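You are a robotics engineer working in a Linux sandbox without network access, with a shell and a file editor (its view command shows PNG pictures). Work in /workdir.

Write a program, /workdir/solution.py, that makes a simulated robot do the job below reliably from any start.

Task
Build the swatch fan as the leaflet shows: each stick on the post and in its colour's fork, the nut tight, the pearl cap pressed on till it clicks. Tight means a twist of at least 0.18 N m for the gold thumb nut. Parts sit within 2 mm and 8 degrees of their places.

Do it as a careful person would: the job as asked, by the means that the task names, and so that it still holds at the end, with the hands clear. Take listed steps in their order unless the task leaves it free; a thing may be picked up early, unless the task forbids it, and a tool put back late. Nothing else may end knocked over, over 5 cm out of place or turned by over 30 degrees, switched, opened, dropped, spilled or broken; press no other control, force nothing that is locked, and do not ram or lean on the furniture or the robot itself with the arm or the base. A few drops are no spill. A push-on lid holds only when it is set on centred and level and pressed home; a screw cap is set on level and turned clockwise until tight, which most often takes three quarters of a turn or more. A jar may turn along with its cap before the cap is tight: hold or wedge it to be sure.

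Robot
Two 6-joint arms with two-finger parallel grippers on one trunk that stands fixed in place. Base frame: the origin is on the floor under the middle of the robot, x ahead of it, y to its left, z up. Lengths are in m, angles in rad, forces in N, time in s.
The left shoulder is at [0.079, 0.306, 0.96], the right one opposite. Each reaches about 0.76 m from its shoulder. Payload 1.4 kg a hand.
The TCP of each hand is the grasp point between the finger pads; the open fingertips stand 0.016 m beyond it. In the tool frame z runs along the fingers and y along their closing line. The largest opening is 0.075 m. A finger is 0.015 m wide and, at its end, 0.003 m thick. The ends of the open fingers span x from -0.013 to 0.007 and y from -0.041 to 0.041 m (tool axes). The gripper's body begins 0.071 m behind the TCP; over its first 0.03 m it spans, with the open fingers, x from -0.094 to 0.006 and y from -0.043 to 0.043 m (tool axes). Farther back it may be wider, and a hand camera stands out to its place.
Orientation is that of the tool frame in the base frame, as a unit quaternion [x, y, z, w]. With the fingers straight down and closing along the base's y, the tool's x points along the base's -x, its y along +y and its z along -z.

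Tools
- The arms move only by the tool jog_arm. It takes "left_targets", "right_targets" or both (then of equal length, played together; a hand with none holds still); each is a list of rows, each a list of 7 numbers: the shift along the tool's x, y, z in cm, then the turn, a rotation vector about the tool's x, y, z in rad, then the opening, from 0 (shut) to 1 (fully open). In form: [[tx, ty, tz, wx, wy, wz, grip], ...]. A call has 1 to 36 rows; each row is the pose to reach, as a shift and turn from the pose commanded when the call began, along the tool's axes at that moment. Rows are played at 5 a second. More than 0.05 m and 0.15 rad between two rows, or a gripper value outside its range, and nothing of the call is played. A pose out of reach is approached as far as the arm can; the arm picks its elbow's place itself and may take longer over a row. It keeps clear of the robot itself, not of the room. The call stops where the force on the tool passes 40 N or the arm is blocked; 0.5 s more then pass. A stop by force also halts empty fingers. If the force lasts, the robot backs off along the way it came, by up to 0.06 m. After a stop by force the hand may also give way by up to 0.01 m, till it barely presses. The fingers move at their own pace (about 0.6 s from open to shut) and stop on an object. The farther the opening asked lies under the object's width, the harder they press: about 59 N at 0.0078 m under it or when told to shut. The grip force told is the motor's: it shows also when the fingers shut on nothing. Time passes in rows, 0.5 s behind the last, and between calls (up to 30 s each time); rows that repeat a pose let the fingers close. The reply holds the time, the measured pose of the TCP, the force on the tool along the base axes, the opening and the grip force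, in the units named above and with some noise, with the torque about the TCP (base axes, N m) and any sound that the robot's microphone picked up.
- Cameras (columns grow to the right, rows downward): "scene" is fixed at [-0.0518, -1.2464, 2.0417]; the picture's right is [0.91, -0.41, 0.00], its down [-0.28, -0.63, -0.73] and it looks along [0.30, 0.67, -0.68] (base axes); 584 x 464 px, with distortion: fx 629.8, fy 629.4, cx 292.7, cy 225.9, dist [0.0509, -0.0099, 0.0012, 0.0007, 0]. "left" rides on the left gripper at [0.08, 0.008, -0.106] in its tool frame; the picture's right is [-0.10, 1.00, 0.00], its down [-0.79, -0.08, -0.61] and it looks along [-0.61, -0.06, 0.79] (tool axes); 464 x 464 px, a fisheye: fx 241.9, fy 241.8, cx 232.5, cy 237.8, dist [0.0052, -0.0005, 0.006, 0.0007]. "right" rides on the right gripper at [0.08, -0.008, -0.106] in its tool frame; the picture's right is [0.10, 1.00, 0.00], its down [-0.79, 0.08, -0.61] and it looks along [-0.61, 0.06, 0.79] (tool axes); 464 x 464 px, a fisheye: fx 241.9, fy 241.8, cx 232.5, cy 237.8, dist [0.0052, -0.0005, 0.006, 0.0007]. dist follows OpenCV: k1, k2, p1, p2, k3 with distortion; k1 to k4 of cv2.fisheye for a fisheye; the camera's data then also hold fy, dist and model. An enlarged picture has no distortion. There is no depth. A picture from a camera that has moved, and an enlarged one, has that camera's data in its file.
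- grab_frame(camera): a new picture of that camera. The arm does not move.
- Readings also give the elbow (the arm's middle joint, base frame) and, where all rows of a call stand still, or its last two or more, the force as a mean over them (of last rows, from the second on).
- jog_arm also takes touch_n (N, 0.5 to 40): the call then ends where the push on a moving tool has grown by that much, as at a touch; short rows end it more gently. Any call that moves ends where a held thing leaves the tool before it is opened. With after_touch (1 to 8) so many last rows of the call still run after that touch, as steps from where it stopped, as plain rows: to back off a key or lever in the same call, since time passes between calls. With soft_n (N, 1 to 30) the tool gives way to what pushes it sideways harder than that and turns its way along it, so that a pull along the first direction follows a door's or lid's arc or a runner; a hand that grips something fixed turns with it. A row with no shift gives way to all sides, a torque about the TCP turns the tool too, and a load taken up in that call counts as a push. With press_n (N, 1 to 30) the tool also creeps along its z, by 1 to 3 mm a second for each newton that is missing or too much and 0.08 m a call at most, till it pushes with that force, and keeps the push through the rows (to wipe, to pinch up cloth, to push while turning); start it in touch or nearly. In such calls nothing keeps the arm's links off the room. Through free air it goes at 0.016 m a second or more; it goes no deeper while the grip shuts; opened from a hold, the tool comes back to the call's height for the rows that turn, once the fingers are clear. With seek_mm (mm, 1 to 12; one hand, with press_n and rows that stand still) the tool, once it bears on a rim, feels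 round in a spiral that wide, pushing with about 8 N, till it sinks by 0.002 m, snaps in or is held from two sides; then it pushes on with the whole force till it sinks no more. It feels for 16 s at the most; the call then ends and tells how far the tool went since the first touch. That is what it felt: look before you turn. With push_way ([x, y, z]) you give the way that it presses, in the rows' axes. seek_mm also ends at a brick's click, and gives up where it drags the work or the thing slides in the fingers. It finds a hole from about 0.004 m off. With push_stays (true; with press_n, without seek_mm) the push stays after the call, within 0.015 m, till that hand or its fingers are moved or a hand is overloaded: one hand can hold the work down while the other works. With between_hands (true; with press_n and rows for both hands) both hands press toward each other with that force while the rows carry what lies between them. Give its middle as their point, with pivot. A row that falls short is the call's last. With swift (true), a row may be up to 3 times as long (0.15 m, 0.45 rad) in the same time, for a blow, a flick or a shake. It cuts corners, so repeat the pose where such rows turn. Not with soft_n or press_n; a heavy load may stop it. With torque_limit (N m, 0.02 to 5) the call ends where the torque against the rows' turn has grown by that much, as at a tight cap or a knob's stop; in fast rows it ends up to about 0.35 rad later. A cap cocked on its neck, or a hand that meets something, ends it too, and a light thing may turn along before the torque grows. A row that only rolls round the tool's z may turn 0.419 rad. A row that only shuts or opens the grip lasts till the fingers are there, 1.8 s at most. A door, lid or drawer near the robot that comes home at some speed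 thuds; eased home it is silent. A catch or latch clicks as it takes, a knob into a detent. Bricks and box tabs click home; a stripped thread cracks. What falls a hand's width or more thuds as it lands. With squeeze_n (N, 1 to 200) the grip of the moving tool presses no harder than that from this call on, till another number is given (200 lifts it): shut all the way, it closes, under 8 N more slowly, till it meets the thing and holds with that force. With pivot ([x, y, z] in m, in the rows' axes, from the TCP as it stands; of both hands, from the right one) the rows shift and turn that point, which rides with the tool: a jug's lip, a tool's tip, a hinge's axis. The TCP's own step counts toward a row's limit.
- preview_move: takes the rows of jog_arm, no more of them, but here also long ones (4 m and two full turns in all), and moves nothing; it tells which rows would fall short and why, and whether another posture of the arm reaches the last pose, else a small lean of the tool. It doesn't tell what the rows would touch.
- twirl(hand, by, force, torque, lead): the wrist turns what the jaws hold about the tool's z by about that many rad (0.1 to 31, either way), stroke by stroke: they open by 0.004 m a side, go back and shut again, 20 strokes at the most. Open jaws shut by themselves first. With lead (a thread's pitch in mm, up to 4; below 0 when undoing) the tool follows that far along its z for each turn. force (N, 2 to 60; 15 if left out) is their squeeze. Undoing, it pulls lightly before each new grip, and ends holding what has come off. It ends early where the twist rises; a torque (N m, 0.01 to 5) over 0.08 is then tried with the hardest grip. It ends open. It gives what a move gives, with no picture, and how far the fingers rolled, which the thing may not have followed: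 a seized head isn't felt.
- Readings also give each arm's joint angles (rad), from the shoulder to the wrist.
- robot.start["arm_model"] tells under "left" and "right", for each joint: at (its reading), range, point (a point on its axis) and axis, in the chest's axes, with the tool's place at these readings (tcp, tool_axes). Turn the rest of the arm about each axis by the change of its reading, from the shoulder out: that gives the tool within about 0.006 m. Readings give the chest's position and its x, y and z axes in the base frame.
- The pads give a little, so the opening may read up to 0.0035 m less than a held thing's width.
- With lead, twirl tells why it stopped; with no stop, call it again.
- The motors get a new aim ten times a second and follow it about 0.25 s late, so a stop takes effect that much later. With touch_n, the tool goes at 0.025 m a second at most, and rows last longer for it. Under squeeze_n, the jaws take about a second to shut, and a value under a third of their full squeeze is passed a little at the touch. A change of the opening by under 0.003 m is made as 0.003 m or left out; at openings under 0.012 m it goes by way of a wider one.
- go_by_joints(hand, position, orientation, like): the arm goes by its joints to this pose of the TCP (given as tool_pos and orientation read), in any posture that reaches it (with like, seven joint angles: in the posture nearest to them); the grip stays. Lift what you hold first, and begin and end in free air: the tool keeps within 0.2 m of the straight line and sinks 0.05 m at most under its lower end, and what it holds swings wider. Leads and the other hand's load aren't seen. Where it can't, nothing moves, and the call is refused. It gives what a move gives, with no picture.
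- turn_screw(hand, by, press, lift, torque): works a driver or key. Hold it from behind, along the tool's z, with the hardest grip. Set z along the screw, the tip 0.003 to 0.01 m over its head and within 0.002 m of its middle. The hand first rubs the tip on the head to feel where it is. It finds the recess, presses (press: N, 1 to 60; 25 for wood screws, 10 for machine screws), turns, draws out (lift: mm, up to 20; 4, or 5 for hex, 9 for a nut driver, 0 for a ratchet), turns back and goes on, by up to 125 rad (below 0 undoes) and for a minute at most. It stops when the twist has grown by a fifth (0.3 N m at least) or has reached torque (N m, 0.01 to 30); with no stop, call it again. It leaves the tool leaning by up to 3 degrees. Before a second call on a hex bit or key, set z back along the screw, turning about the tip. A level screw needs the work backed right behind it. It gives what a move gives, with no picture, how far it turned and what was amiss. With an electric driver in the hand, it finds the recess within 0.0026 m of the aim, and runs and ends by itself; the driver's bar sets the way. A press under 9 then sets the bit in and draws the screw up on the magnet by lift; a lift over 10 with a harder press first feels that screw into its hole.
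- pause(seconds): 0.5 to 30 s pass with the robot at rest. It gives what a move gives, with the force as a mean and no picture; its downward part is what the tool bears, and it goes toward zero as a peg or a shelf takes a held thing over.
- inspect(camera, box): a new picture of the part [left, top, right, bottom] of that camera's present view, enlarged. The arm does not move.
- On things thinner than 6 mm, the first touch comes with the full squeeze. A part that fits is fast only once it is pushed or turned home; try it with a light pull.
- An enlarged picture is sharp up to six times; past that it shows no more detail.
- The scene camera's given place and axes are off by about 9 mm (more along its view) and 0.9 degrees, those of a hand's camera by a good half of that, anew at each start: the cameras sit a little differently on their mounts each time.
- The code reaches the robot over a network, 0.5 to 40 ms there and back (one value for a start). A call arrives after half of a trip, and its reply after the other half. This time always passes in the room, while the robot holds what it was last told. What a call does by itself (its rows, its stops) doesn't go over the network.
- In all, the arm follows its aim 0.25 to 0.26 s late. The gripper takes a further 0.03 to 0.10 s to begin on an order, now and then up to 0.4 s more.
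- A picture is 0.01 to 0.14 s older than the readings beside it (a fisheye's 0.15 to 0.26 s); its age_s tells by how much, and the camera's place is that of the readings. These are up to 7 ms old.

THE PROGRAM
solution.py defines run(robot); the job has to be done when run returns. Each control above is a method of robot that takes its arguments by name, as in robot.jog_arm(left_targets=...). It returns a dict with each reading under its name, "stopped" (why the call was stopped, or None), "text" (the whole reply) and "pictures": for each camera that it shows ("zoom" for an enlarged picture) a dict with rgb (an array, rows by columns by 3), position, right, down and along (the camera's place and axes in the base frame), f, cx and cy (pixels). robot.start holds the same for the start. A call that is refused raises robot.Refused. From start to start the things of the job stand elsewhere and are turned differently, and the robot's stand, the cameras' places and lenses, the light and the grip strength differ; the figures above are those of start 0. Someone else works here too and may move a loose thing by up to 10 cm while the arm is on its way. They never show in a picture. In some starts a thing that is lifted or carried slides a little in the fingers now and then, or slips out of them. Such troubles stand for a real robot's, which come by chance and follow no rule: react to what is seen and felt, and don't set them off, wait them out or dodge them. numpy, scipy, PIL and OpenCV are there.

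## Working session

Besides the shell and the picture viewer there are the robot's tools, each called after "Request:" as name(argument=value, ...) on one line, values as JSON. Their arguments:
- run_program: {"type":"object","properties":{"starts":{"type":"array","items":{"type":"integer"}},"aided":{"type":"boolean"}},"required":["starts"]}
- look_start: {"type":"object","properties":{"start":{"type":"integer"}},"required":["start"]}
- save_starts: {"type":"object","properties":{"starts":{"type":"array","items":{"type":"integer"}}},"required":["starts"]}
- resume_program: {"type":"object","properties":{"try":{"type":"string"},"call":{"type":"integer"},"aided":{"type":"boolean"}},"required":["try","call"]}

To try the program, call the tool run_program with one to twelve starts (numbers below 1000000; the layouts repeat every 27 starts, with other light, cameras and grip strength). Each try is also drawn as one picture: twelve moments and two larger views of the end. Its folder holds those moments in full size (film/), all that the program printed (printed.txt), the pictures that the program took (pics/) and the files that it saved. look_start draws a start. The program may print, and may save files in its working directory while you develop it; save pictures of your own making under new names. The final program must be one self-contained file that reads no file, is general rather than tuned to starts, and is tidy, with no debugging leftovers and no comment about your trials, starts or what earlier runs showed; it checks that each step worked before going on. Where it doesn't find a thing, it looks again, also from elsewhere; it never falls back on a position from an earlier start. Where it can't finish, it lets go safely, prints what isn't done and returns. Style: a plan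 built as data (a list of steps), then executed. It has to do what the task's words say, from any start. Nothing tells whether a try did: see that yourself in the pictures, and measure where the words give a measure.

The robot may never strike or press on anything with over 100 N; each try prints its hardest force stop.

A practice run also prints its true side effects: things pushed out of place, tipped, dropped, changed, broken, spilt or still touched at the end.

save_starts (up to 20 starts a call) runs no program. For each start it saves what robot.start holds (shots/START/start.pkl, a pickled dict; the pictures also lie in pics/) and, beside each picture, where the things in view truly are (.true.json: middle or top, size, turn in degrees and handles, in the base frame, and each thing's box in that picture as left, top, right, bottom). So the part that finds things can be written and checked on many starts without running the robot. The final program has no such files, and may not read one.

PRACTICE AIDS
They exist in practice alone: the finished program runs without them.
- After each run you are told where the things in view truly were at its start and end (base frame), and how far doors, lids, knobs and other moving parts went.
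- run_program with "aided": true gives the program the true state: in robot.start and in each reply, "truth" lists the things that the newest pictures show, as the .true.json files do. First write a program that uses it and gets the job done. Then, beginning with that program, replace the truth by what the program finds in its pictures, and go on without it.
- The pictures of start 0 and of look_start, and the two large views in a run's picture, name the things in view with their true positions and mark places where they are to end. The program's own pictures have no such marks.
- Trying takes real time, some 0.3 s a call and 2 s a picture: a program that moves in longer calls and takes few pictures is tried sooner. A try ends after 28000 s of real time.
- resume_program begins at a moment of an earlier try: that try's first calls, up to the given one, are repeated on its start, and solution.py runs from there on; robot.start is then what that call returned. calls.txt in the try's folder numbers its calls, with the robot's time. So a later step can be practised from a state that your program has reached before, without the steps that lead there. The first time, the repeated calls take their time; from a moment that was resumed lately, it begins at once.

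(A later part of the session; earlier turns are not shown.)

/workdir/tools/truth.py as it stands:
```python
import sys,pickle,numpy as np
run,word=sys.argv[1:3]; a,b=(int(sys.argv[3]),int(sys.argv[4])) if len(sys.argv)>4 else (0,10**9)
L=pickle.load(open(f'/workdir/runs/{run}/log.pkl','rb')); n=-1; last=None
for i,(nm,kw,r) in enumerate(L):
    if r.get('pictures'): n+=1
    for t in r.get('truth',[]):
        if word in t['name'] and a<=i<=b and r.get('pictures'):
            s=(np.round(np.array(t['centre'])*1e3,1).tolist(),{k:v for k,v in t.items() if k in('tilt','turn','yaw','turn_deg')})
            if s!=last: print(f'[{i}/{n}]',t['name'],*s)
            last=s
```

```bash
cd /workdir; tail -80 runs/030_start138/out.txt | cut -c1-260
```

```text
[498/182]   spot hub cover [ 661. -430.  750.] 0.3998 0.3146 False
[499/183]   spot hub cover [371.  74. 750.] 0.3899 0.4684 False
[504/186]   spot hub cover [459. 142. 750.] 0.8372 0.7987 True
[509/188]   measured hub cover [447.78 135.74 755.8 ] tilt [54, 55] [np.float64(0.57), np.float64(0.28)]
[513/190]   measured hub cover [452.08 135.41 763.62] tilt [69, 75] [np.float64(0.33), np.float64(0.34)]
[517/192]   spot hub cover [459. 148. 750.] 0.576 0.5265 False
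[518/193]   spot hub cover [445. 136. 750.] 0.4219 0.4908 False
[521/195]   spot hub cover [ 649. -426.  750.] 0.3852 0.2619 False
[522/196]   spot hub cover [ 455. -266.  750.] 0.3629 0.2505 False
[525/198]   spot hub cover [449. 136. 750.] 0.4237 0.4327 False
[526/199]   spot hub cover [ 659. -428.  750.] 0.3948 0.2161 False
[527/200]   spot hub cover [ 469. -260.  750.] 0.3945 0.4203 False
[532/203]   spot hub cover [461. 142. 750.] 0.8033 0.8633 True
[537/205]   measured hub cover [450.27 131.68 760.83] tilt [90, 90] [np.float64(0.39), np.float64(0.36)]
[537/205] TROUBLE it cannot be made out how the hub cover lies
[542/207]     stand 0.84 [457.97  44.72 740.19] -8.411
[543/208]   on post hub cover 0.2799 height 49.03 [ 0.99  0.86 47.2 ] 0.08684
[546/210]   spot hub cover [459. 150. 750.] 0.6139 0.5172 False
[549/212]   spot hub cover [ 651. -426.  750.] 0.3907 0.2933 False
[550/213]   spot hub cover [ 463. -256.  750.] 0.3512 0.3776 False
[553/215]   spot hub cover [357.  82. 750.] 0.415 0.2949 False
[554/216]   spot hub cover [449. 152. 750.] 0.3989 0.3508 False
[555/217]   spot hub cover [403.  58. 750.] 0.3906 0.6841 True
[558/219]   spot hub cover [ 465. -260.  750.] 0.4003 0.3737 False
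[561/221]   spot hub cover [457. 142. 750.] 0.8285 0.8732 True
[566/223]   measured hub cover [447.78 136.54 764.2 ] tilt [89, 92] [np.float64(0.34), np.float64(0.6)]
[570/225]   measured hub cover [449.55 138.41 762.9 ] tilt [73, 75] [np.float64(0.33), np.float64(0.41)]
[574/227]   spot hub cover [459. 148. 750.] 0.6286 0.587 True
[577/229]   spot hub cover [ 647. -426.  750.] 0.3975 0.2675 False
[578/230]   spot hub cover [ 463. -258.  750.] 0.3847 0.3783 False
[579/231]   spot hub cover [529.  28. 750.] 0.3579 0.3239 False
[582/233]   spot hub cover [453. 142. 750.] 0.4828 0.9727 True
[587/235]   measured hub cover [461.98 135.7  755.28] tilt [73, 72] [np.float64(0.55), np.float64(0.26)]
[587/235] TROUBLE it cannot be made out how the hub cover lies
[592/237]     stand 0.86 [458.06  44.38 740.05] -8.402
[593/238]   on post hub cover 0.2659 height 50.23 [ 1.18  0.74 48.26] 0.05044
[598/240]   measured hub cover [465.52 131.53 754.37] tilt [73, 72] [np.float64(0.39), np.float64(0.21)]
[602/242]   spot hub cover [459. 148. 750.] 0.6365 0.4933 False
[605/244]   spot hub cover [ 649. -426.  750.] 0.394 0.2844 False
[606/245]   spot hub cover [ 463. -258.  750.] 0.3605 0.3737 False
[609/247]   spot hub cover [405.  60. 750.] 0.4074 0.6723 True
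[610/248]   spot hub cover [449. 154. 750.] 0.3882 0.3943 False
[611/249]   spot hub cover [ 661. -428.  750.] 0.382 0.1694 False
[616/252]   spot hub cover [461. 142. 750.] 0.8572 0.8748 True
[621/254]   measured hub cover [456.97 126.03 756.86] tilt [23, 1] [np.float64(0.31), np.float64(0.93)]
[625/256]   measured hub cover [459.56 122.27 750.98] tilt [15, 24] [np.float64(0.39), np.float64(0.37)]
[625/256] TROUBLE it cannot be made out how the hub cover lies
[630/258]     stand 0.81 [458.31  45.16 739.66] -8.483
[631/259]   on post hub cover 0.2445 height 45.4 [ 1.24  1.09 43.49] 0.1474
[634/261]   spot hub cover [459. 150. 750.] 0.6617 0.4855 False
[637/263]   spot hub cover [ 651. -426.  750.] 0.3901 0.2308 False
[638/264]   spot hub cover [ 463. -256.  750.] 0.3759 0.3668 False
[641/266]   spot hub cover [403.  60. 750.] 0.3898 0.7039 True
[642/267]   spot hub cover [ 469. -260.  750.] 0.3885 0.4252 False
[643/268]   spot hub cover [353.  82. 750.] 0.3855 0.2609 False
[648/271]   spot hub cover [461. 142. 750.] 0.827 0.5576 True
[653/273]   measured hub cover [461.94 132.48 746.2 ] tilt [53, 53] [np.float64(0.5), np.float64(0.29)]
[657/275]   spot hub cover [459. 146. 750.] 0.6732 0.5101 False
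[660/277]   spot hub cover [ 651. -426.  750.] 0.3647 0.2395 False
[661/278]   spot hub cover [ 685. -430.  750.] 0.3578 0.5483 False
[664/280]   spot hub cover [355.  82. 750.] 0.4104 0.4039 False
[665/281]   spot hub cover [407.  78. 750.] 0.397 0.3981 False
[666/282]   spot hub cover [ 659. -426.  750.] 0.3924 0.2174 False
[669/284]   spot hub cover [ 465. -260.  750.] 0.4006 0.3811 False
[672/286]   spot hub cover [461. 140. 750.] 0.8435 0.8801 True
[677/288]   measured hub cover [455.28 122.47 760.24] tilt [14, 1] [np.float64(0.4), np.float64(0.94)]
[677/288]   grip left yaw 7 pitch 0 cost 2.51 footing [0.85] headroom 0.05874
[679/289]   not seen 0.4213
[684/291]   measured hub cover [457.85 124.14 759.59] tilt [17, 0] [np.float64(0.3), np.float64(0.91)]
[688/293]   measured hub cover [457.17 123.1  756.21] tilt [35, 30] [np.float64(0.33), np.float64(0.53)]
[692/295]   spot hub cover [459. 148. 750.] 0.6564 0.5172 False
[695/297]   spot hub cover [ 463. -256.  750.] 0.3749 0.3807 False
[696/298]   spot hub cover [ 651. -426.  750.] 0.3733 0.2352 False
[699/300]   spot hub cover [443. 140. 750.] 0.4292 0.2644 False
[700/301]   spot hub cover [ 659. -426.  750.] 0.3951 0.2829 False
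[701/302]   spot hub cover [ 469. -260.  750.] 0.3891 0.3741 False
[706/305]   spot hub cover [461. 142. 750.] 0.8191 0.7937 True
[711/307]   measured hub cover [462.42 123.54 753.15] tilt [19, 17] [np.float64(0.34), np.float64(0.39)]
[711/307] TROUBLE it cannot be made out how the hub cover lies
[712/307] END real 2275 cpu 193.4
```

```bash
cd /workdir; cat src/70_hub.py
```

```text
    # ------------------------------------------------------------ cover, nut and cap: finding and fetching

    def take_stock(self):
        """Notes what lies on the table now that the sticks are gone."""
        views = [self.survey(self.use(self.arms[side]), number) for side, number in ((0, 0), (1, 1), (1, 3), (1, 0))]
        self.seek_stand((2, 0.5), views[1:])
        self.obstacles = clutter(views, self.stand, self.front, self.laid)

    def seek_part(self, part):
        """Looks for a part all over the table.  What only may be the part is kept for the end."""
        area, found = Area((self.front, WORK_X[1]), WORK_Y, 2 * MM), []
        for number, side in ((0, 1), (2, 1), (4, 1), (3, 1), (1, 1), (0, 0), (2, 0), (4, 0), (3, 0), (1, 0)):
            arm = self.use(self.arms[side])
            for place, score in round_spots(self.survey(arm, number), part, area, 5):
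                if score > 0.3 and min(norm(place[:2] - each.chain.points[0, :2]) for each in self.arms) < 0.64:
                    zoom = arm.look(place, 80 * MM)
                    fit, = find_part([zoom], part, [place], 5)
                    note('  spot', part.name, place * 1e3, score, quality(zoom, part, fit), is_part(zoom, part, fit))
                    if is_part(zoom, part, fit):
                        place = zoom.at_height(fit.pose[:3, 3], (place[2] + fit.pose[2, 3]) / 2)
                        found.append((score + quality(zoom, part, fit), place))
                        if found[-1][0] > 1.3:
                            self.parts[part] = place
                            return
        if not found:
            raise Trouble(f"the {part.name} is nowhere to be seen")
        self.parts[part] = max(found, key=lambda pair: pair[0])[1]

    def measure(self, part):
        """How a part lies, from two close views.  Returns its pose and the views."""
        for _ in range(3):
            if part not in self.parts:
                self.seek_part(part)
            place = self.parts.pop(part)
            arm = self.use(min(self.arms, key=lambda arm: norm(place[:2] - arm.chain.points[0, :2])))
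            yaws = arm.chain.bearing(place) + span(75, 15) * DEG
            poses, settings = viewpoints(arm, place, yaws, [10, 20, 30, 40], [0.2, 0.24, 0.29, 0.35], 0.08)
            if not len(poses):
                raise Trouble(f"the {part.name} is out of reach")
            cost = 3 * settings[:, 2] + 0.6 * np.abs(settings[:, 1] - 25 * DEG) + self.whims(len(poses))
            sights = unit((poses @ arm.mount)[:, :3, 3] - place)
            merits = np.minimum(norm(sights[:, None] - sights), 0.85) - cost[:, None] - cost
            views = []
            for index in np.unravel_index(merits.argmax(), merits.shape):
                arm.travel(poses[index], FULL_OPENING)
                views.append(arm.look(place, 90 * MM))
            fits = find_part(views, part, [place, place], 10)
            pose = sighted_from(views, fits)
            note('  measured', part.name, pose[:3, 3] * 1e3, 'tilt', [round(tilt_of(f.pose) / DEG) for f in fits], [round(quality(v, part, f), 2) for v, f in zip(views, fits)])
            if any(is_part(view, part, fit) for view, fit in zip(views, fits)):
                self.parts[part] = pose[:3, 3]
                if min(quality(view, part, fit) for view, fit in zip(views, fits)) > 0.35:
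                    return pose, views
        raise Trouble(f"it cannot be made out how the {part.name} lies")

    def headroom(self, poses):
        """How far the gripper's body and the camera stay above what is on the table."""
        points = carry(poses, HAND)
        things = cKDTree(np.vstack([self.obstacles, [[9, 9]]])).query(points[..., :2])[0]
        post = norm(points[..., :2] - self.stand[:2, 3])
        ground = np.select([post < 25 * MM, post < 135 * MM, things < 12 * MM], [PIN_TOP, 46 * MM, 21 * MM], 0)
        return (points[..., 2] - TABLE - ground).min(-1)

    def best_grip(self, part, pose, views, failed):
        """The arm and the hand's yaw and pitch with which to take a part, so that it can be stood up if need be."""
        axis = pose[:3, 2]
        yaws, cost = span(175, 7) * DEG, 0
        if norm(axis[:2]) > 0.2:
            back, askew = grid([0, np.pi], span(50, 10) * DEG).T
            yaws, cost = np.arctan2(axis[1], axis[0]) + back + askew, (4 + 4 * np.abs(askew)) * (np.abs(askew) > 0.2)
        cost += 3 * footing(views, part, pose, yaws) + sum(np.exp(-(np.sin(yaws - yaw) / 0.4) ** 2) for yaw in failed)
        tries = grid(np.arange(len(yaws)), TILTS)
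        yaw, pitch, cost = yaws[tries[:, 0].astype(int)], tries[:, 1], cost[tries[:, 0].astype(int)]
        grips = part_grip(part, pose, yaw, pitch)
        tilts = np.arccos(np.clip((axis @ grips[:, :3, :3]) @ downward((0, 0, 0), 0, TILTS)[:, 2, :3].T, -1, 1))
        cost += (landing(tilts) + (TILTS / 2) ** 2).min(1) + (1.4 * pitch) ** 2
        cost += 0.4 * (np.abs(pitch) > DEG) * (tilt_of(pose) < UPRIGHT)
        cost += 30 * np.maximum(12 * MM - self.headroom(grips), 0) + self.whims(len(grips))
        options = []
        for arm in self.arms:
            room = np.min([arm.room(grips), arm.room(grips @ BACKED_OFF), arm.room(raised(grips, 55 * MM)) + 0.03], 0)
            costs = np.where((room > 0.04) & (self.headroom(grips) > -3 * MM), cost - np.minimum(room, 0.25), np.inf)
            options.append((costs.min() + 0.2 * (arm.side == "left"), arm, costs.argmin()))
        least, arm, best = min(options, key=lambda option: option[0])
        note('  grip', arm.side, 'yaw', round(yaw[best] / DEG), 'pitch', round(pitch[best] / DEG), 'cost', least, 'footing', footing(views, part, pose, yaw[best:best + 1]), 'headroom', self.headroom(grips[best]))
        if not np.isfinite(least):
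            raise Trouble(f"the {part.name} is out of reach")
        return arm, yaw[best], pitch[best]

    def take_part(self, arm, part, pose, yaw, pitch):
        """Grips and lifts the part; a finger may stop a little high, on a board.  Returns the pose in the hand."""
        opening = np.ptp(carry(pose, part.hull) @ heading(yaw + np.pi / 2)) + 9 * MM
        self.use(arm).travel(part_grip(part, pose, yaw, pitch) @ BACKED_OFF, opening)
        for done in range(4):
            view = arm.look(pose[:3, 3], 65 * MM)
            fit = fit_part(view, part, pose, 4 if done else 7, (1.5, 4))
            if quality(view, part, fit) < 0.45:
                fit = fit_part(view, part, pose, 15, (1.5, 4))
            if quality(view, part, fit) < 0.45 or not (done or is_part(view, part, fit, 0.45)):
                note('  not seen', quality(view, part, fit))
                return None
            pose = frame(pose[:3, :3], view.at_height(fit.pose[:3, 3], pose[2, 3]))
            grip = part_grip(part, pose, yaw, pitch)
            off = gap(view.tool, grip)[:3]
            note('  at part', quality(view, part, fit), off * 1e3, 'depth', (fit.pose[2, 3] - pose[2, 3]) * 1e3)
            if norm(off) < 1.6 * MM or done == 3:
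                break
            if not done and norm(gap(view.tool, grip @ BACKED_OFF)[:2]) > 3.5 * MM:
                arm.move(grip @ BACKED_OFF)
            (arm.ease if done and off[2] < -2 * MM else arm.settle)(grip)
        if norm(off[:2]) > 4 * MM or not -5.5 * MM < off[2] < 3.5 * MM:
            return None
        if off[2] < -2 * MM:
            arm.move(raised(arm.aimed, -off[2]))
        arm.grip(0)
        note('  width', arm.width)
        if not part.fills(arm.width):
            arm.grip(opening)
            return None
        self.load = Load(arm, arm.aimed, opening)
        del self.parts[part]
        held = inv(view.tool) @ pose
        held[1, 3] = 0
        arm.move(raised(arm.aimed, 25 * MM), step=8 * MM)
        return held

    def see_held(self, arm, part, held):
        """The part's pose in the hand, which may have changed."""
        if not part.fills(arm.width):
            raise Trouble(f"the {part.name} slipped out of the fingers")
        view = arm.look(carry(arm.pose, held[:3, 3]), 60 * MM)
        pose = view.tool @ held
        fit = refine(view, part.model, pose, spread(1.5, 1.5, 1.5, 1), 1.2 * MM)
        if quality(view, part, fit) < 0.7:
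            others = [fit_part(view, part, pose, 4, (1.5, 5)), *find_part([view], part, [pose[:3, 3]], 7)]
            fit = max([fit] + [other for other in others if other.pose[:3, 2] @ pose[:3, 2] > 0.6],
                      key=lambda one: quality(view, part, one) + 0.27 * (one is fit))
        seen = inv(view.tool) @ fit.pose
        note('    held', quality(view, part, fit), seen[:3, 3] * 1e3, seen[:3, 2], 'was', held[:3, 3] * 1e3)
        if quality(view, part, fit) < 0.58:
            return held
        sight = unit(seen[:3, 3] - arm.camera_on_tool()[:3, 3])
        slide = seen[:3, 3] - held[:3, 3]
        across = slide - sight * (slide @ sight)
        turned = norm(seen[:3, 2] - held[:3, 2]) > 4.5 * DEG
        return frame((seen if turned else held)[:3, :3], held[:3, 3] + (across if norm(across) < 1.5 * MM else slide))

    def stand_up(self, arm, part, held):
        """Sets the held part down on the bare table, as upright as the hand can turn it."""
        places = grid(np.arange(self.front + 0.04, 0.5, 0.01), arm.sign * np.arange(0.04, 0.43, 0.01))
        free = cKDTree(np.vstack([self.obstacles, [[9, 9]]])).query(places)[0]
        free = np.min([free, norm(places - self.stand[:2, 3]) - 0.14, places[:, 0] - self.front], 0)
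        away = norm(places - arm.chain.points[0, :2])
        places = places[np.argsort(np.abs(away - 0.36) - 6 * np.minimum(free, 0.055))[:12]]
        tries = grid(np.arange(len(places)), span(60, 20) * DEG, TILTS)
        places, pitch = places[tries[:, 0].astype(int)], tries[:, 2]
        poses = downward((0, 0, 0), arm.chain.bearing(places) + tries[:, 1], pitch)
        poses[:, :2, 3] = places - (poses @ held)[:, :2, 3]
        poses[:, 2, 3] = TABLE - carry(poses, np.vstack([carry(held, part.hull[::5]), FINGERTIP]))[..., 2].min(1)
        tilts = np.arccos(np.clip((poses @ held)[:, 2, 2], -1, 1))
        room = np.minimum(arm.room(poses), arm.room(raised(poses, 55 * MM)) + 0.03)
        cost = landing(tilts) + (pitch / 2) ** 2 + 0.1 * np.abs(tries[:, 1]) + 0.005 * tries[:, 0]
        cost += 30 * np.maximum(12 * MM - self.headroom(poses), 0) + 100 * (room < 0.04) - np.minimum(room, 0.2)
        best = poses[cost.argmin()]
        note('  stand up at', best[:3, 3] * 1e3, 'pitch', round(pitch[cost.argmin()] / DEG), 'tilt', tilts[cost.argmin()] / DEG, 'cost', cost.min(), 'headroom', self.headroom(best))
        self.load = self.load._replace(place=best)
        self.parts[part] = (best @ held)[:3, 3]
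        self.put_back()

    def fetch(self, part):
        """Gets the part well into a hand, both upright.  Returns the arm and the part's pose in the hand."""
        failed = []
        for _ in range(9):
            pose, views = self.measure(part)
            if part is COVER and pose[2, 2] < 0:
                pose = pose @ turn("x", np.pi)
            if tilt_of(pose) < UPRIGHT:
                pose = shift(*pose[:3, 3])
            arm, yaw, pitch = self.best_grip(part, pose, views, failed)
            ready = tilt_of(pose) < UPRIGHT and abs(pitch) < DEG
            if ready and self.bring_post(arm):
                continue
            held = self.take_part(arm, part, pose, yaw, pitch)
            if held is None:
                failed.append(yaw)
                arm.rise()
                continue
            held = self.see_held(arm, part, held)
            if ready and held[2, 2] < -np.cos(UPRIGHT) and held[2, 3] < TIP - part.bite + 4 * MM:
                return arm, held
            self.stand_up(arm, part, held)
            failed = []
        raise Trouble(f"the {part.name} could not be picked up")

    # ------------------------------------------------------------ cover, nut and cap: fitting

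    def post(self, height):
        return np.r_[self.stand[:2, 3], self.stand[2, 3] + height]

    def play_at_post(self, arm):
        """How many yaws this arm's upright hand has over the post, with some reach to spare."""
        return len(arm.yaws(self.post(PIN_TOP) + 12 * MM * heading(arm.chain.bearing(self.stand[:3, 3]))))

    def bring_post(self, arm):
        """Slides the stand nearer if this arm's upright hand has little play over the post.  Tells if it did."""
        if self.play_at_post(arm) > 15:
            return False
        place = self.free_place([arm])
        if norm(place - self.stand[:2, 3]) > 12 * MM:
            self.move_stand(turn("z", yaw_of(self.stand), (*place, TABLE)))
            return True
        if len(arm.yaws(self.post(PIN_TOP))) < 2:
            raise Trouble("the post is out of reach")
        return False

    def see_stand(self, arm, reach):
        """Finds the stand in this arm's view.  Returns how far it is from where it was."""
        for _ in range(2):
            view = arm.look()
            fit = fit_stand(view, self.stand, self.laid, reach)
            if not is_stand(fit, self.laid):
                fit = find_stand(view, self.laid, (1.5, 0.3), [self.stand[:2, 3]])
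            if fit:
                break
        else:
            raise Trouble("the stand is not where it was")
        moved, self.stand = norm(gap(self.stand, fit.pose)[:2]), fit.pose
        note('    stand', round(fit.support, 2), self.stand[:3, 3] * 1e3, yaw_of(self.stand) / DEG)
        return moved

    def height_on_post(self, arm, part):
        """The height of the part's foot over the table if it is on the post, else None."""
        for _ in range(2):
            target = self.post(60 * MM)
            bearing = arm.chain.bearing(target)
            yaws = bearing + span(60, 15) * DEG
            poses, settings = viewpoints(arm, target, yaws, range(10, 41, 5), [0.19, 0.22, 0.26])
            if not len(poses):
                raise Trouble("the post is out of reach")
            cost = np.abs(settings - [bearing, 25 * DEG, 0.19]) @ [0.3, 1, 5] + self.whims(len(poses))
            self.use(arm).travel(poses[cost.argmin()], FULL_OPENING)
            if self.see_stand(arm, 8) < 15 * MM:
                break
        view = arm.look(self.post(65 * MM), 75 * MM)
        heights = np.arange(-2, (PIN_TOP - part.home) / MM + 2, 0.5)
        pose = shift(*self.post(part.home + part.height / 2))
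        pose = search(view, part.model, pose, nudges(span(1, 1), heights), 0.6 * MM)[0]
        fit = refine(view, part.model, pose, spread(1, 2, 1, 1), 1.2 * MM)
        toward = unit((view.eye - pose[:3, 3])[:2])
        beyond = (fit.pose[:2, 3] - self.stand[:2, 3]) @ toward / ((view.eye - fit.pose[:3, 3])[:2] @ toward)
        height = (fit.pose[:3, 3] - beyond * (view.eye - fit.pose[:3, 3]))[2] - self.stand[2, 3] - part.height / 2
        note('  on post', part.name, quality(view, part, fit), 'height', height * 1e3, (fit.pose[:3, 3] - self.post(part.height / 2)) * 1e3, tilt_of(fit.pose) / DEG)
        return height if is_part(view, part, fit, 0.5) else None

    def over_post(self, held, yaw, height, part, aside=(0, 0, 0)):
        """The tool's pose that holds the part upright over the post, its foot at that height."""
        lean = np.arctan2(held[0, 2], -held[2, 2])
        return downward(self.post(height + part.height / 2) + aside, yaw, lean) @ shift(*-held[:3, 3])

    def foot(self, arm, part, held):
        """Where the held part's underside is, from the foot of the post."""
        return carry(arm.pose, held[:3, 3]) - self.post(part.height / 2)

    def yaw_over_post(self, arm, part):
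        """The hand's yaw for fitting a part; the nut needs play to be turned in."""
        yaws = arm.yaws(self.post(PIN_TOP))
        if not len(yaws):
            raise Trouble("the post is out of reach")
        return yaws[len(yaws) * 3 // 4] if part is NUT else yaws[len(yaws) // 2]

    def check_stand(self, arm, reach=0):
        """Makes sure that the stand is still under the hand."""
        if self.see_stand(arm, reach) > 6 * MM:
            raise Trouble("the stand is not where it was")

    def thread_on(self, part):
        """Fetches the part and feels it onto the pin.  Returns the arm, the part's pose in the hand and the yaw."""
        arm, held = self.fetch(part)
        for each in self.arms:
            each.heard = ""
        for _ in range(3):
            yaw = self.yaw_over_post(arm, part)
            arm.travel(self.over_post(held, yaw, PIN_TOP + 16 * MM, part))
            held = self.see_held(arm, part, held)
            if self.see_stand(arm, 8) < 15 * MM:
                break
        for count in range(6):
            aside = 5 * MM * heading(yaw + np.pi / 2) * (count % 3 == 0)
            arm.settle(self.over_post(held, yaw, PIN_TOP + 6 * MM, part, aside), step=6 * MM)
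            self.check_stand(arm)
            held = self.see_held(arm, part, held)
            if held[2, 2] > -np.cos(12 * DEG):
                raise Trouble(f"the {part.name} has turned in the fingers")
            path = arm.line(self.over_post(held, yaw, PIN_TOP - 5 * MM, part, aside), 1.2 * MM)
            arm.grope(path + 2 * path[-1:], 0.7)
            self.check_stand(arm)
            note('  landed', self.foot(arm, part, held) * 1e3, arm.force)
            if aside.any():
                held = self.touched(arm, part, held)
            elif self.feel(arm, part, held, yaw):
                self.check_stand(arm)
                self.load = None
                return arm, held, yaw
        raise Trouble(f"the {part.name} does not go onto the pin")

    def touched(self, arm, part, held):
        """The pose in the hand of a part that rests on the pin's top: that tells how far from the camera it is."""
        over = np.clip(self.foot(arm, part, held)[2] - PIN_TOP, -3 * MM, 3 * MM)
        sight = unit(held[:3, 3] - arm.camera_on_tool()[:3, 3])
        return shift(*sight / sight[2] * over) @ held

    def feel(self, arm, part, held, yaw):
        """Slides the part lightly over the pin's top in a spiral.  Tells if it sank onto the pin."""
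        lead = np.zeros(3)
        for count in range(17):
            foot = self.foot(arm, part, held)
            note('  feel', count, rot([0, 0, -yaw]) @ foot * 1e3, rot([0, 0, -yaw]) @ lead * 1e3, arm.force)
            if foot[2] < PIN_TOP - 1.5 * MM:
                arm.ease(self.over_post(held, yaw, PIN_TOP - 8 * MM, part, foot * [1, 1, 0]))
                if self.foot(arm, part, held)[2] < PIN_TOP - 3 * MM:
                    return True
            lead = np.clip(lead - 0.3 * foot * [1, 1, 0], -3 * MM, 3 * MM)
            along = count + np.arange(1, 11) / 10
            spiral = lead + (1.5 + 0.27 * along[:, None]) * MM * heading(2.5 * along)
            arm.grope(arm.follow(self.over_post(held, np.full(10, yaw), PIN_TOP - 4 * MM, part, spiral)))
        return False

    def grip_on_post(self, part, height):
        """Takes hold of a part that is on the post.  Returns the arm, the part's pose in the hand and the yaw."""
        arm = self.arms[1]
        yaw, held = self.yaw_over_post(arm, part), turn("y", np.pi, (0, 0, TIP - part.bite + MM))
        arm.travel(self.over_post(held, yaw, PIN_TOP + 12 * MM, part), 2 * part.radius + 12 * MM)
        self.check_stand(arm, 5)
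        arm.settle(self.over_post(held, yaw, height, part))
        arm.grip(0)
        return arm, held, yaw

    def mount(self, part, lower, highest):
        """Gets the part onto the post, where an earlier try may have left it, and has it lowered to its height."""
        height = self.height_on_post(self.arms[1], part) if self.again else None
        if height is None or height > highest or (part is CAP and not self.clicked()):
            arm, held, yaw = self.thread_on(part) if height is None else self.grip_on_post(part, height)
            lower(arm, held, yaw)
            self.release(arm, 2 * part.radius + 14 * MM)
            height = self.height_on_post(arm, part)
        if height is None or height > highest:
            raise Trouble(f"the {part.name} is not down on the post")

    def release(self, arm, opening):
        """Takes all push off what is held, and opens the fingers."""
        if norm(gap(arm.pose, arm.aimed)[:3]) > 5 * MM:
            arm.go(arm.line(arm.pose, 8 * MM))
        arm.grip(opening)

    def fit_cover(self):
        """Lowers the cover onto the sticks."""
        def lower(arm, held, yaw):
            arm.ease(self.over_post(held, yaw, COVER.home, COVER))

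        self.mount(COVER, lower, COVER.home + 3 * MM)

    def start_nut(self):
        """Lowers the nut to the thread and turns it in under a light push."""
        def lower(arm, held, yaw):
            arm.ease(self.over_post(held, yaw, THREAD_TOP - 7 * MM, NUT))
            note('  nut at', self.foot(arm, NUT, held) * 1e3)
            last = min(arm.yaws(self.post(PIN_TOP)), default=yaw)
            yaws = np.r_[np.arange(yaw, last, -0.12), last]
            arm.play(arm.follow(self.over_post(held, yaws, THREAD_TOP - 7 * MM, NUT)), torque_limit=0.15)

        self.mount(NUT, lower, THREAD_TOP + 3 * MM)

    def tighten_nut(self):
        """Runs the nut down stroke by stroke, until it takes the twist that is asked for."""
        arm = max(self.arms[::-1], key=self.play_at_post)
        self.bring_post(arm)
        if self.height_on_post(arm, NUT) is None:
            raise Trouble("the thumb nut is not seen on the post")
        yaws = arm.yaws(self.post(PIN_TOP))
        if len(yaws) < 6:
            raise Trouble("the hand has no room to turn the nut")
        height = THREAD_TOP + 2.5 * MM + TIP
        arm.travel(downward(self.post(height + 30 * MM), yaws[-1]), 42 * MM)
        self.check_stand(arm, 5)
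        arm.settle(downward(self.post(height), yaws[-1]))
        stroke = np.linspace(yaws[-1], yaws[0], int((yaws[-1] - yaws[0]) / 0.14) + 2)
        idle = [0.05]
        for count in range(int(70 / (yaws[-1] - yaws[0]))):
            arm.grip(0)
            if not NUT.fills(arm.width):
                raise Trouble("the fingers missed the thumb nut")
            push = 6 * MM if count < 2 else MM
            stopped = arm.play(arm.follow(downward(self.post(height - push), stroke)), torque_limit=0.12)
            note('  stroke', count, bool(stopped), (arm.pose[:3, 3] - self.post(height)) * 1e3, arm.twist, arm.reply['time'])
            if not stopped:
                idle.append(arm.twist)
            tight = stopped and self.wring(arm, height, stroke, np.clip(np.median(idle), 0.02, 0.12))
            self.release(arm, 42 * MM)
            if tight:
                break
            back = np.linspace(self.yaw_on(arm, stroke), stroke[0], 15)[1:]
            if arm.play(arm.follow(downward(self.post(height), np.r_[back, back[-1], back[-1]])), swift=True):
                raise Trouble("the hand was stopped at the nut")
        else:
            raise Trouble("the thumb nut does not come tight")
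        height = self.height_on_post(arm, NUT)
        if height is None or height > NUT.home + 1.5 * MM:
            raise Trouble("the thumb nut has not come down on the cover")

    @staticmethod
    def yaw_on(arm, stroke):
        """The yaw that the upright hand is aimed at, counted as in the stroke."""
        return stroke.mean() + wrap(yaw_of(arm.aimed) + np.pi - stroke.mean())

    def wring(self, arm, height, stroke, friction):
        """Turns the gripped nut on in small steps, bearing down so that the stand stays.  Tells if it got tight."""
        yaw, twists = self.yaw_on(arm, stroke), [0, 0]
        while yaw > stroke[-1] and (len(twists) < 10 or np.median(twists[-5:]) > 0.05):
            yaw -= 0.05 if min(twists[-2:]) < 0.5 * TIGHT else 0.025
            push = min(10 + 2 * len(twists), 40) * MM
            arm.move(downward(self.post(height - push), yaw), step=6 * MM)
            twists.append(arm.twist - friction)
            note('    wring', yaw / DEG, (arm.aim - arm.bias - arm.joints)[5] / DEG, arm.twist, arm.reply[arm.side + '_ft_force'], (arm.pose[:3, 3] - self.post(height)) * 1e3)
            if min(twists[-3:]) > TIGHT:
                return True
        return False

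    def clicked(self):
        return any(word in arm.heard for arm in self.arms for word in ("click", "snap"))

    def fit_cap(self):
        """Presses the cap on, a little harder at a time, until it is heard to click."""
        def press(arm, held, yaw):
            for depth in np.arange(20, 125, 12) * MM:
                home = self.clicked()
                arm.move(self.over_post(held, yaw, PIN_TOP - depth, CAP), step=5 * MM)
                note('  press', depth * 1e3, self.foot(arm, CAP, held) * 1e3, arm.force, arm.heard)
                if home or arm.force[2] > 32:
                    break

        self.mount(CAP, press, CAP.home + 1.5 * MM)
        if not self.clicked():
            raise Trouble("the pearl cap has not clicked home")

    # ------------------------------------------------------------ when something goes wrong

    def put_back(self):
        """Lays down what a hand holds."""
        arm, place, opening = self.load
        if arm.width > 4 * MM:
            arm.travel(raised(place, 20 * MM))
            arm.ease(place)
        self.load = None
        arm.grip(opening)
        arm.move(raised(arm.aimed, 20 * MM), step=8 * MM)

    def let_go(self):
        """Leaves both hands empty and up in the air."""
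        if self.load:
            try:
                self.put_back()
            except (Trouble, self.robot.Refused):
                self.load = None
        for arm in self.arms:
            if not arm.parked:
                if not arm.opening:
                    self.release(arm, arm.width + 12 * MM)
                arm.rise()
```

```bash
cd /workdir; grep -n "hub cover\|TROUBLE\|STEP\|step" runs/030_start138/out.txt | head -40 | cut -c1-220; echo; awk '/black/{f=1} f' runs/030_start138/out.txt | head -130 | tail -110 | cut -c1-220
```

```text
238:[426/148]   spot hub cover [ 659. -278.  750.] 0.8233 0.9332 True
239:[430/150]   measured hub cover [ 676.9  -280.51  740.19] tilt [1, 1] [np.float64(0.99), np.float64(0.93)]
246:[447/155]   measured hub cover [ 403.37 -380.52  742.34] tilt [1, 1] [np.float64(0.9), np.float64(0.89)]
267:[482/171]   on post hub cover 0.2447 height 50.21 [ 1.14  0.69 48.35] 0.06341
268:[482/171] TROUBLE the hub cover is not down on the post
270:[487/174]   on post hub cover 0.2814 height 46.4 [-1.35  0.76 47.13] 0.1066
271:[490/176]   spot hub cover [459. 150. 750.] 0.6008 0.463 False
272:[493/178]   spot hub cover [ 651. -426.  750.] 0.3972 0.2781 False
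273:[494/179]   spot hub cover [ 463. -256.  750.] 0.3806 0.3595 False
274:[497/181]   spot hub cover [403.  60. 750.] 0.425 0.6461 True
275:[498/182]   spot hub cover [ 661. -430.  750.] 0.3998 0.3146 False
276:[499/183]   spot hub cover [371.  74. 750.] 0.3899 0.4684 False
277:[504/186]   spot hub cover [459. 142. 750.] 0.8372 0.7987 True
278:[509/188]   measured hub cover [447.78 135.74 755.8 ] tilt [54, 55] [np.float64(0.57), np.float64(0.28)]
279:[513/190]   measured hub cover [452.08 135.41 763.62] tilt [69, 75] [np.float64(0.33), np.float64(0.34)]
280:[517/192]   spot hub cover [459. 148. 750.] 0.576 0.5265 False
281:[518/193]   spot hub cover [445. 136. 750.] 0.4219 0.4908 False
282:[521/195]   spot hub cover [ 649. -426.  750.] 0.3852 0.2619 False
283:[522/196]   spot hub cover [ 455. -266.  750.] 0.3629 0.2505 False
284:[525/198]   spot hub cover [449. 136. 750.] 0.4237 0.4327 False
285:[526/199]   spot hub cover [ 659. -428.  750.] 0.3948 0.2161 False
286:[527/200]   spot hub cover [ 469. -260.  750.] 0.3945 0.4203 False
287:[532/203]   spot hub cover [461. 142. 750.] 0.8033 0.8633 True
288:[537/205]   measured hub cover [450.27 131.68 760.83] tilt [90, 90] [np.float64(0.39), np.float64(0.36)]
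289:[537/205] TROUBLE it cannot be made out how the hub cover lies
291:[543/208]   on post hub cover 0.2799 height 49.03 [ 0.99  0.86 47.2 ] 0.08684
292:[546/210]   spot hub cover [459. 150. 750.] 0.6139 0.5172 False
293:[549/212]   spot hub cover [ 651. -426.  750.] 0.3907 0.2933 False
294:[550/213]   spot hub cover [ 463. -256.  750.] 0.3512 0.3776 False
295:[553/215]   spot hub cover [357.  82. 750.] 0.415 0.2949 False
296:[554/216]   spot hub cover [449. 152. 750.] 0.3989 0.3508 False
297:[555/217]   spot hub cover [403.  58. 750.] 0.3906 0.6841 True
298:[558/219]   spot hub cover [ 465. -260.  750.] 0.4003 0.3737 False
299:[561/221]   spot hub cover [457. 142. 750.] 0.8285 0.8732 True
300:[566/223]   measured hub cover [447.78 136.54 764.2 ] tilt [89, 92] [np.float64(0.34), np.float64(0.6)]
301:[570/225]   measured hub cover [449.55 138.41 762.9 ] tilt [73, 75] [np.float64(0.33), np.float64(0.41)]
302:[574/227]   spot hub cover [459. 148. 750.] 0.6286 0.587 True
303:[577/229]   spot hub cover [ 647. -426.  750.] 0.3975 0.2675 False
304:[578/230]   spot hub cover [ 463. -258.  750.] 0.3847 0.3783 False
305:[579/231]   spot hub cover [529.  28. 750.] 0.3579 0.3239 False

[437/153]   stand up at [ 404.17 -379.    761.23] pitch 30 tilt 5.17 cost -0.1187 headroom 0.04844
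[447/155]   measured hub cover [ 403.37 -380.52  742.34] tilt [1, 1] [np.float64(0.9), np.float64(0.89)]
[447/155]   grip right yaw -63 pitch 0 cost -0.03474 footing [0.07] headroom 0.08684
[449/156]   at part 0.8554 [  1.34  -2.97 -33.11] depth 1.956
[451/157]   at part 0.9635 [ 1.61 -3.37 -3.72] depth 2.849
[453/158]   at part 0.9545 [ 1.56 -2.68 -3.38] depth 2.557
[455/159]   at part 0.9352 [ 1.26 -2.97 -3.31] depth 2.562
[457/159]   width 0.0304
[459/160]     held 0.8586 [-2.91  0.46 15.8 ] [ 0.02 -0.   -1.  ] was [-3.35  0.   16.78]
[462/161]     held 1 [-2.54  0.63 15.21] [ 0.01 -0.01 -1.  ] was [-3.49  0.53 16.63]
[463/162]     stand 0.7 [455.7   47.65 742.84] -8.175
[465/163]     stand 0.71 [456.45  49.12 744.51] -8.052
[466/164]     held 1 [-2.5   1.13 15.43] [ 0.01 -0.01 -1.  ] was [-3.51  0.76 16.6 ]
[468/165]     stand 0.77 [455.56  49.69 742.75] -7.987
[468/165]   landed [ 4.53  1.   77.07] [-0.7 -0.5 -0.1]
[470/166]     stand 0.72 [456.15  48.83 743.33] -8.108
[471/167]     held 0.7331 [-3.17  0.6  16.3 ] [ 0.02 -0.   -1.  ] was [-4.11  1.34 17.73]
[473/168]     stand 0.72 [456.52  49.58 743.78] -8.082
[473/168]   landed [ 1.27  1.76 73.34] [1.  1.1 1.8]
[473/168]   feel 0 [-1.13  1.86 73.34] [0. 0. 0.] [1.  1.1 1.8]
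[475/169]     stand 0.76 [456.09  48.78 743.  ] -8.058
[481/170]     stand 0.87 [457.37  45.64 740.47] -8.258
[482/171]   on post hub cover 0.2447 height 50.21 [ 1.14  0.69 48.35] 0.06341
[482/171] TROUBLE the hub cover is not down on the post
[486/173]     stand 0.85 [459.34  44.85 740.28] -8.374
[487/174]   on post hub cover 0.2814 height 46.4 [-1.35  0.76 47.13] 0.1066
[490/176]   spot hub cover [459. 150. 750.] 0.6008 0.463 False
[493/178]   spot hub cover [ 651. -426.  750.] 0.3972 0.2781 False
[494/179]   spot hub cover [ 463. -256.  750.] 0.3806 0.3595 False
[497/181]   spot hub cover [403.  60. 750.] 0.425 0.6461 True
[498/182]   spot hub cover [ 661. -430.  750.] 0.3998 0.3146 False
[499/183]   spot hub cover [371.  74. 750.] 0.3899 0.4684 False
[504/186]   spot hub cover [459. 142. 750.] 0.8372 0.7987 True
[509/188]   measured hub cover [447.78 135.74 755.8 ] tilt [54, 55] [np.float64(0.57), np.float64(0.28)]
[513/190]   measured hub cover [452.08 135.41 763.62] tilt [69, 75] [np.float64(0.33), np.float64(0.34)]
[517/192]   spot hub cover [459. 148. 750.] 0.576 0.5265 False
[518/193]   spot hub cover [445. 136. 750.] 0.4219 0.4908 False
[521/195]   spot hub cover [ 649. -426.  750.] 0.3852 0.2619 False
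[522/196]   spot hub cover [ 455. -266.  750.] 0.3629 0.2505 False
[525/198]   spot hub cover [449. 136. 750.] 0.4237 0.4327 False
[526/199]   spot hub cover [ 659. -428.  750.] 0.3948 0.2161 False
[527/200]   spot hub cover [ 469. -260.  750.] 0.3945 0.4203 False
[532/203]   spot hub cover [461. 142. 750.] 0.8033 0.8633 True
[537/205]   measured hub cover [450.27 131.68 760.83] tilt [90, 90] [np.float64(0.39), np.float64(0.36)]
[537/205] TROUBLE it cannot be made out how the hub cover lies
[542/207]     stand 0.84 [457.97  44.72 740.19] -8.411
[543/208]   on post hub cover 0.2799 height 49.03 [ 0.99  0.86 47.2 ] 0.08684
[546/210]   spot hub cover [459. 150. 750.] 0.6139 0.5172 False
[549/212]   spot hub cover [ 651. -426.  750.] 0.3907 0.2933 False
[550/213]   spot hub cover [ 463. -256.  750.] 0.3512 0.3776 False
[553/215]   spot hub cover [357.  82. 750.] 0.415 0.2949 False
[554/216]   spot hub cover [449. 152. 750.] 0.3989 0.3508 False
[555/217]   spot hub cover [403.  58. 750.] 0.3906 0.6841 True
[558/219]   spot hub cover [ 465. -260.  750.] 0.4003 0.3737 False
[561/221]   spot hub cover [457. 142. 750.] 0.8285 0.8732 True
[566/223]   measured hub cover [447.78 136.54 764.2 ] tilt [89, 92] [np.float64(0.34), np.float64(0.6)]
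[570/225]   measured hub cover [449.55 138.41 762.9 ] tilt [73, 75] [np.float64(0.33), np.float64(0.41)]
[574/227]   spot hub cover [459. 148. 750.] 0.6286 0.587 True
[577/229]   spot hub cover [ 647. -426.  750.] 0.3975 0.2675 False
[578/230]   spot hub cover [ 463. -258.  750.] 0.3847 0.3783 False
[579/231]   spot hub cover [529.  28. 750.] 0.3579 0.3239 False
[582/233]   spot hub cover [453. 142. 750.] 0.4828 0.9727 True
[587/235]   measured hub cover [461.98 135.7  755.28] tilt [73, 72] [np.float64(0.55), np.float64(0.26)]
[587/235] TROUBLE it cannot be made out how the hub cover lies
[592/237]     stand 0.86 [458.06  44.38 740.05] -8.402
[593/238]   on post hub cover 0.2659 height 50.23 [ 1.18  0.74 48.26] 0.05044
[598/240]   measured hub cover [465.52 131.53 754.37] tilt [73, 72] [np.float64(0.39), np.float64(0.21)]
[602/242]   spot hub cover [459. 148. 750.] 0.6365 0.4933 False
[605/244]   spot hub cover [ 649. -426.  750.] 0.394 0.2844 False
[606/245]   spot hub cover [ 463. -258.  750.] 0.3605 0.3737 False
[609/247]   spot hub cover [405.  60. 750.] 0.4074 0.6723 True
[610/248]   spot hub cover [449. 154. 750.] 0.3882 0.3943 False
[611/249]   spot hub cover [ 661. -428.  750.] 0.382 0.1694 False
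[616/252]   spot hub cover [461. 142. 750.] 0.8572 0.8748 True
[621/254]   measured hub cover [456.97 126.03 756.86] tilt [23, 1] [np.float64(0.31), np.float64(0.93)]
[625/256]   measured hub cover [459.56 122.27 750.98] tilt [15, 24] [np.float64(0.39), np.float64(0.37)]
[625/256] TROUBLE it cannot be made out how the hub cover lies
[630/258]     stand 0.81 [458.31  45.16 739.66] -8.483
[631/259]   on post hub cover 0.2445 height 45.4 [ 1.24  1.09 43.49] 0.1474
[634/261]   spot hub cover [459. 150. 750.] 0.6617 0.4855 False
[637/263]   spot hub cover [ 651. -426.  750.] 0.3901 0.2308 False
[638/264]   spot hub cover [ 463. -256.  750.] 0.3759 0.3668 False
[641/266]   spot hub cover [403.  60. 750.] 0.3898 0.7039 True
[642/267]   spot hub cover [ 469. -260.  750.] 0.3885 0.4252 False
[643/268]   spot hub cover [353.  82. 750.] 0.3855 0.2609 False
[648/271]   spot hub cover [461. 142. 750.] 0.827 0.5576 True
[653/273]   measured hub cover [461.94 132.48 746.2 ] tilt [53, 53] [np.float64(0.5), np.float64(0.29)]
[657/275]   spot hub cover [459. 146. 750.] 0.6732 0.5101 False
[660/277]   spot hub cover [ 651. -426.  750.] 0.3647 0.2395 False
[661/278]   spot hub cover [ 685. -430.  750.] 0.3578 0.5483 False
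[664/280]   spot hub cover [355.  82. 750.] 0.4104 0.4039 False
[665/281]   spot hub cover [407.  78. 750.] 0.397 0.3981 False
[666/282]   spot hub cover [ 659. -426.  750.] 0.3924 0.2174 False
[669/284]   spot hub cover [ 465. -260.  750.] 0.4006 0.3811 False
[672/286]   spot hub cover [461. 140. 750.] 0.8435 0.8801 True
[677/288]   measured hub cover [455.28 122.47 760.24] tilt [14, 1] [np.float64(0.4), np.float64(0.94)]
[677/288]   grip left yaw 7 pitch 0 cost 2.51 footing [0.85] headroom 0.05874
[679/289]   not seen 0.4213
[684/291]   measured hub cover [457.85 124.14 759.59] tilt [17, 0] [np.float64(0.3), np.float64(0.91)]
[688/293]   measured hub cover [457.17 123.1  756.21] tilt [35, 30] [np.float64(0.33), np.float64(0.53)]
[692/295]   spot hub cover [459. 148. 750.] 0.6564 0.5172 False
[695/297]   spot hub cover [ 463. -256.  750.] 0.3749 0.3807 False
[696/298]   spot hub cover [ 651. -426.  750.] 0.3733 0.2352 False
[699/300]   spot hub cover [443. 140. 750.] 0.4292 0.2644 False
[700/301]   spot hub cover [ 659. -426.  750.] 0.3951 0.2829 False
[701/302]   spot hub cover [ 469. -260.  750.] 0.3891 0.3741 False
[706/305]   spot hub cover [461. 142. 750.] 0.8191 0.7937 True
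[711/307]   measured hub cover [462.42 123.54 753.15] tilt [19, 17] [np.float64(0.34), np.float64(0.39)]
[711/307] TROUBLE it cannot be made out how the hub cover lies
[712/307] END real 2275 cpu 193.4
```

View /workdir/runs/030_start138/film.png

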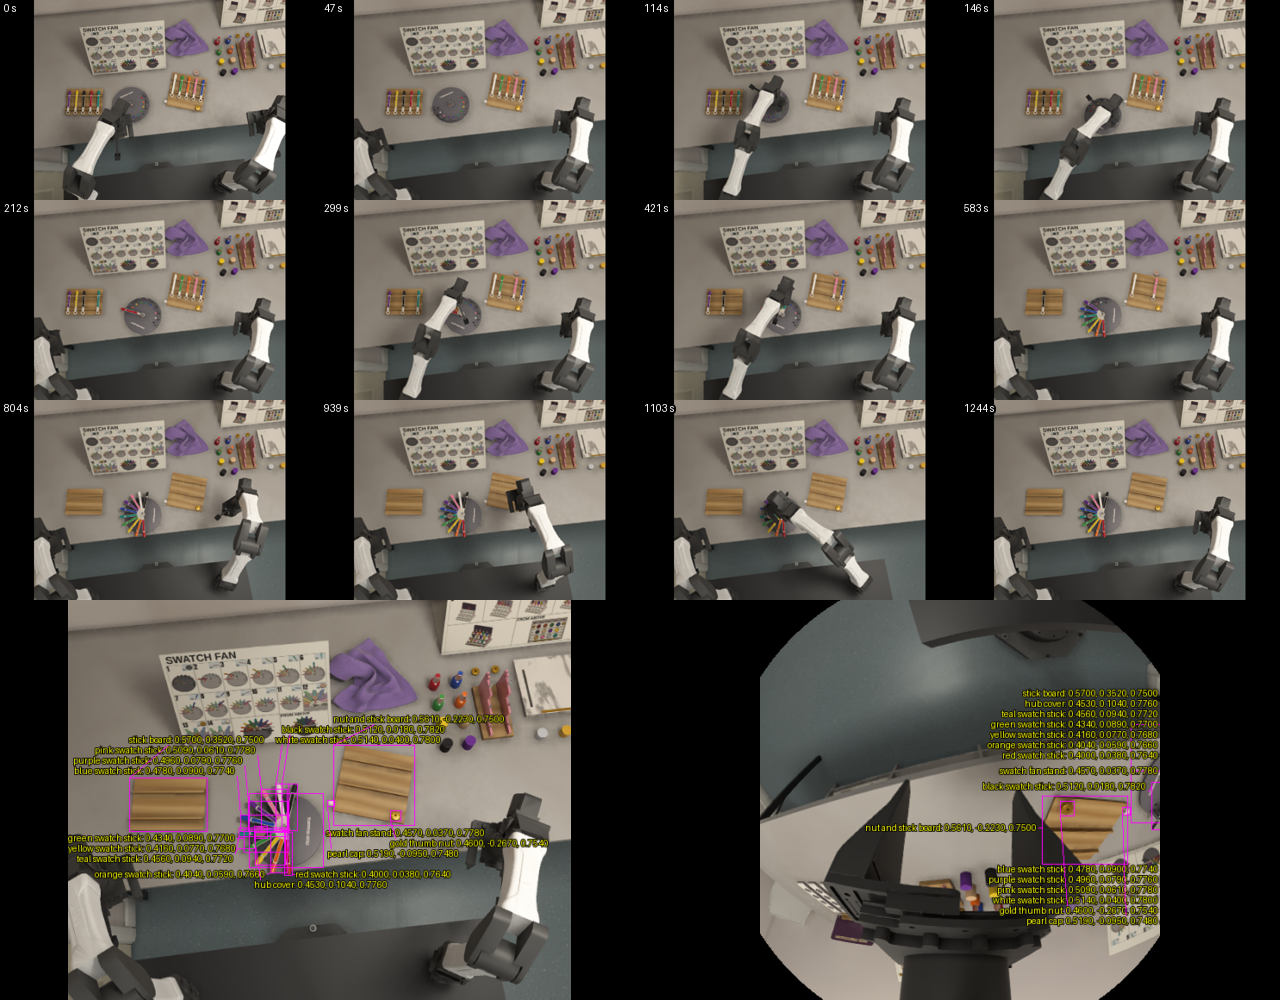

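```bash
cd /workdir; python3 tools/truth.py 030_start138 cover 455 490 | cut -c1-220; sed -n 465,484p runs/030_start138/calls.txt | cut -c1-260; cat tools/mp.py | head -30
```

```text
[455/159] hub cover [397.0, -388.0, 744.0] {'yaw': -120.0, 'tilt': 0}
[459/160] hub cover [399.0, -388.0, 763.0] {'yaw': -120.0, 'tilt': 0}
[462/161] hub cover [451.0, 36.0, 834.0] {'yaw': -123.0, 'tilt': 1}
[465/163] hub cover [456.0, 38.0, 833.0] {'yaw': -124.0, 'tilt': 2}
[468/165] hub cover [459.0, 41.0, 823.0] {'yaw': -124.0, 'tilt': 2}
[470/166] hub cover [453.0, 41.0, 826.0] {'yaw': -123.0, 'tilt': 2}
[473/168] hub cover [456.0, 42.0, 820.0] {'yaw': -124.0, 'tilt': 2}
[475/169] hub cover [459.0, 45.0, 820.0] {'yaw': -123.0, 'tilt': 2}
[481/170] hub cover [453.0, 104.0, 776.0] {'yaw': 152.0, 'tilt': 180}
465 811.0 s grab_frame
466 811.1 s inspect
467 815.1 s jog_arm
468 815.2 s grab_frame
469 818.1 s jog_arm
470 818.1 s grab_frame
471 818.3 s inspect
472 821.3 s jog_arm
473 821.3 s grab_frame
474 824.0 s jog_arm
475 824.0 s grab_frame
476 827.9 s jog_arm
477 829.3 s jog_arm
478 830.6 s jog_arm
479 831.8 s jog_arm
480 836.0 s jog_arm
481 836.0 s grab_frame
482 836.3 s inspect
483 837.7 s jog_arm
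484 837.8 s grab_frame
import sys,pickle,numpy as np,cv2
# mp.py COLS SIZE RUN:n RUN:n ...  (RUN like 024_35)
cols=int(sys.argv[1]); size=int(sys.argv[2]); ims=[]; C={}
for a in sys.argv[3:]:
    run,ns=a.split(':'); r,s=run.split('_')
    if run not in C: C[run]=[e for e in pickle.load(open(f'/workdir/runs/{r}_start{s}/log.pkl','rb')) if e[2].get('pictures')]
    for n in ns.split(','):
        im=list(C[run][int(n)][2]['pictures'].values())[0]['rgb']; im=cv2.resize(im,(size,size),interpolation=cv2.INTER_CUBIC if size>len(im) else cv2.INTER_AREA)
        cv2.putText(im,f'{s}:{n}',(3,14),0,.5,(255,255,0)); ims.append(im)
while len(ims)%cols: ims.append(0*ims[0])
cv2.imwrite('/workdir/m.png',np.vstack([np.hstack(ims[i:i+cols]) for i in range(0,len(ims),cols)])[:,:,::-1])
```

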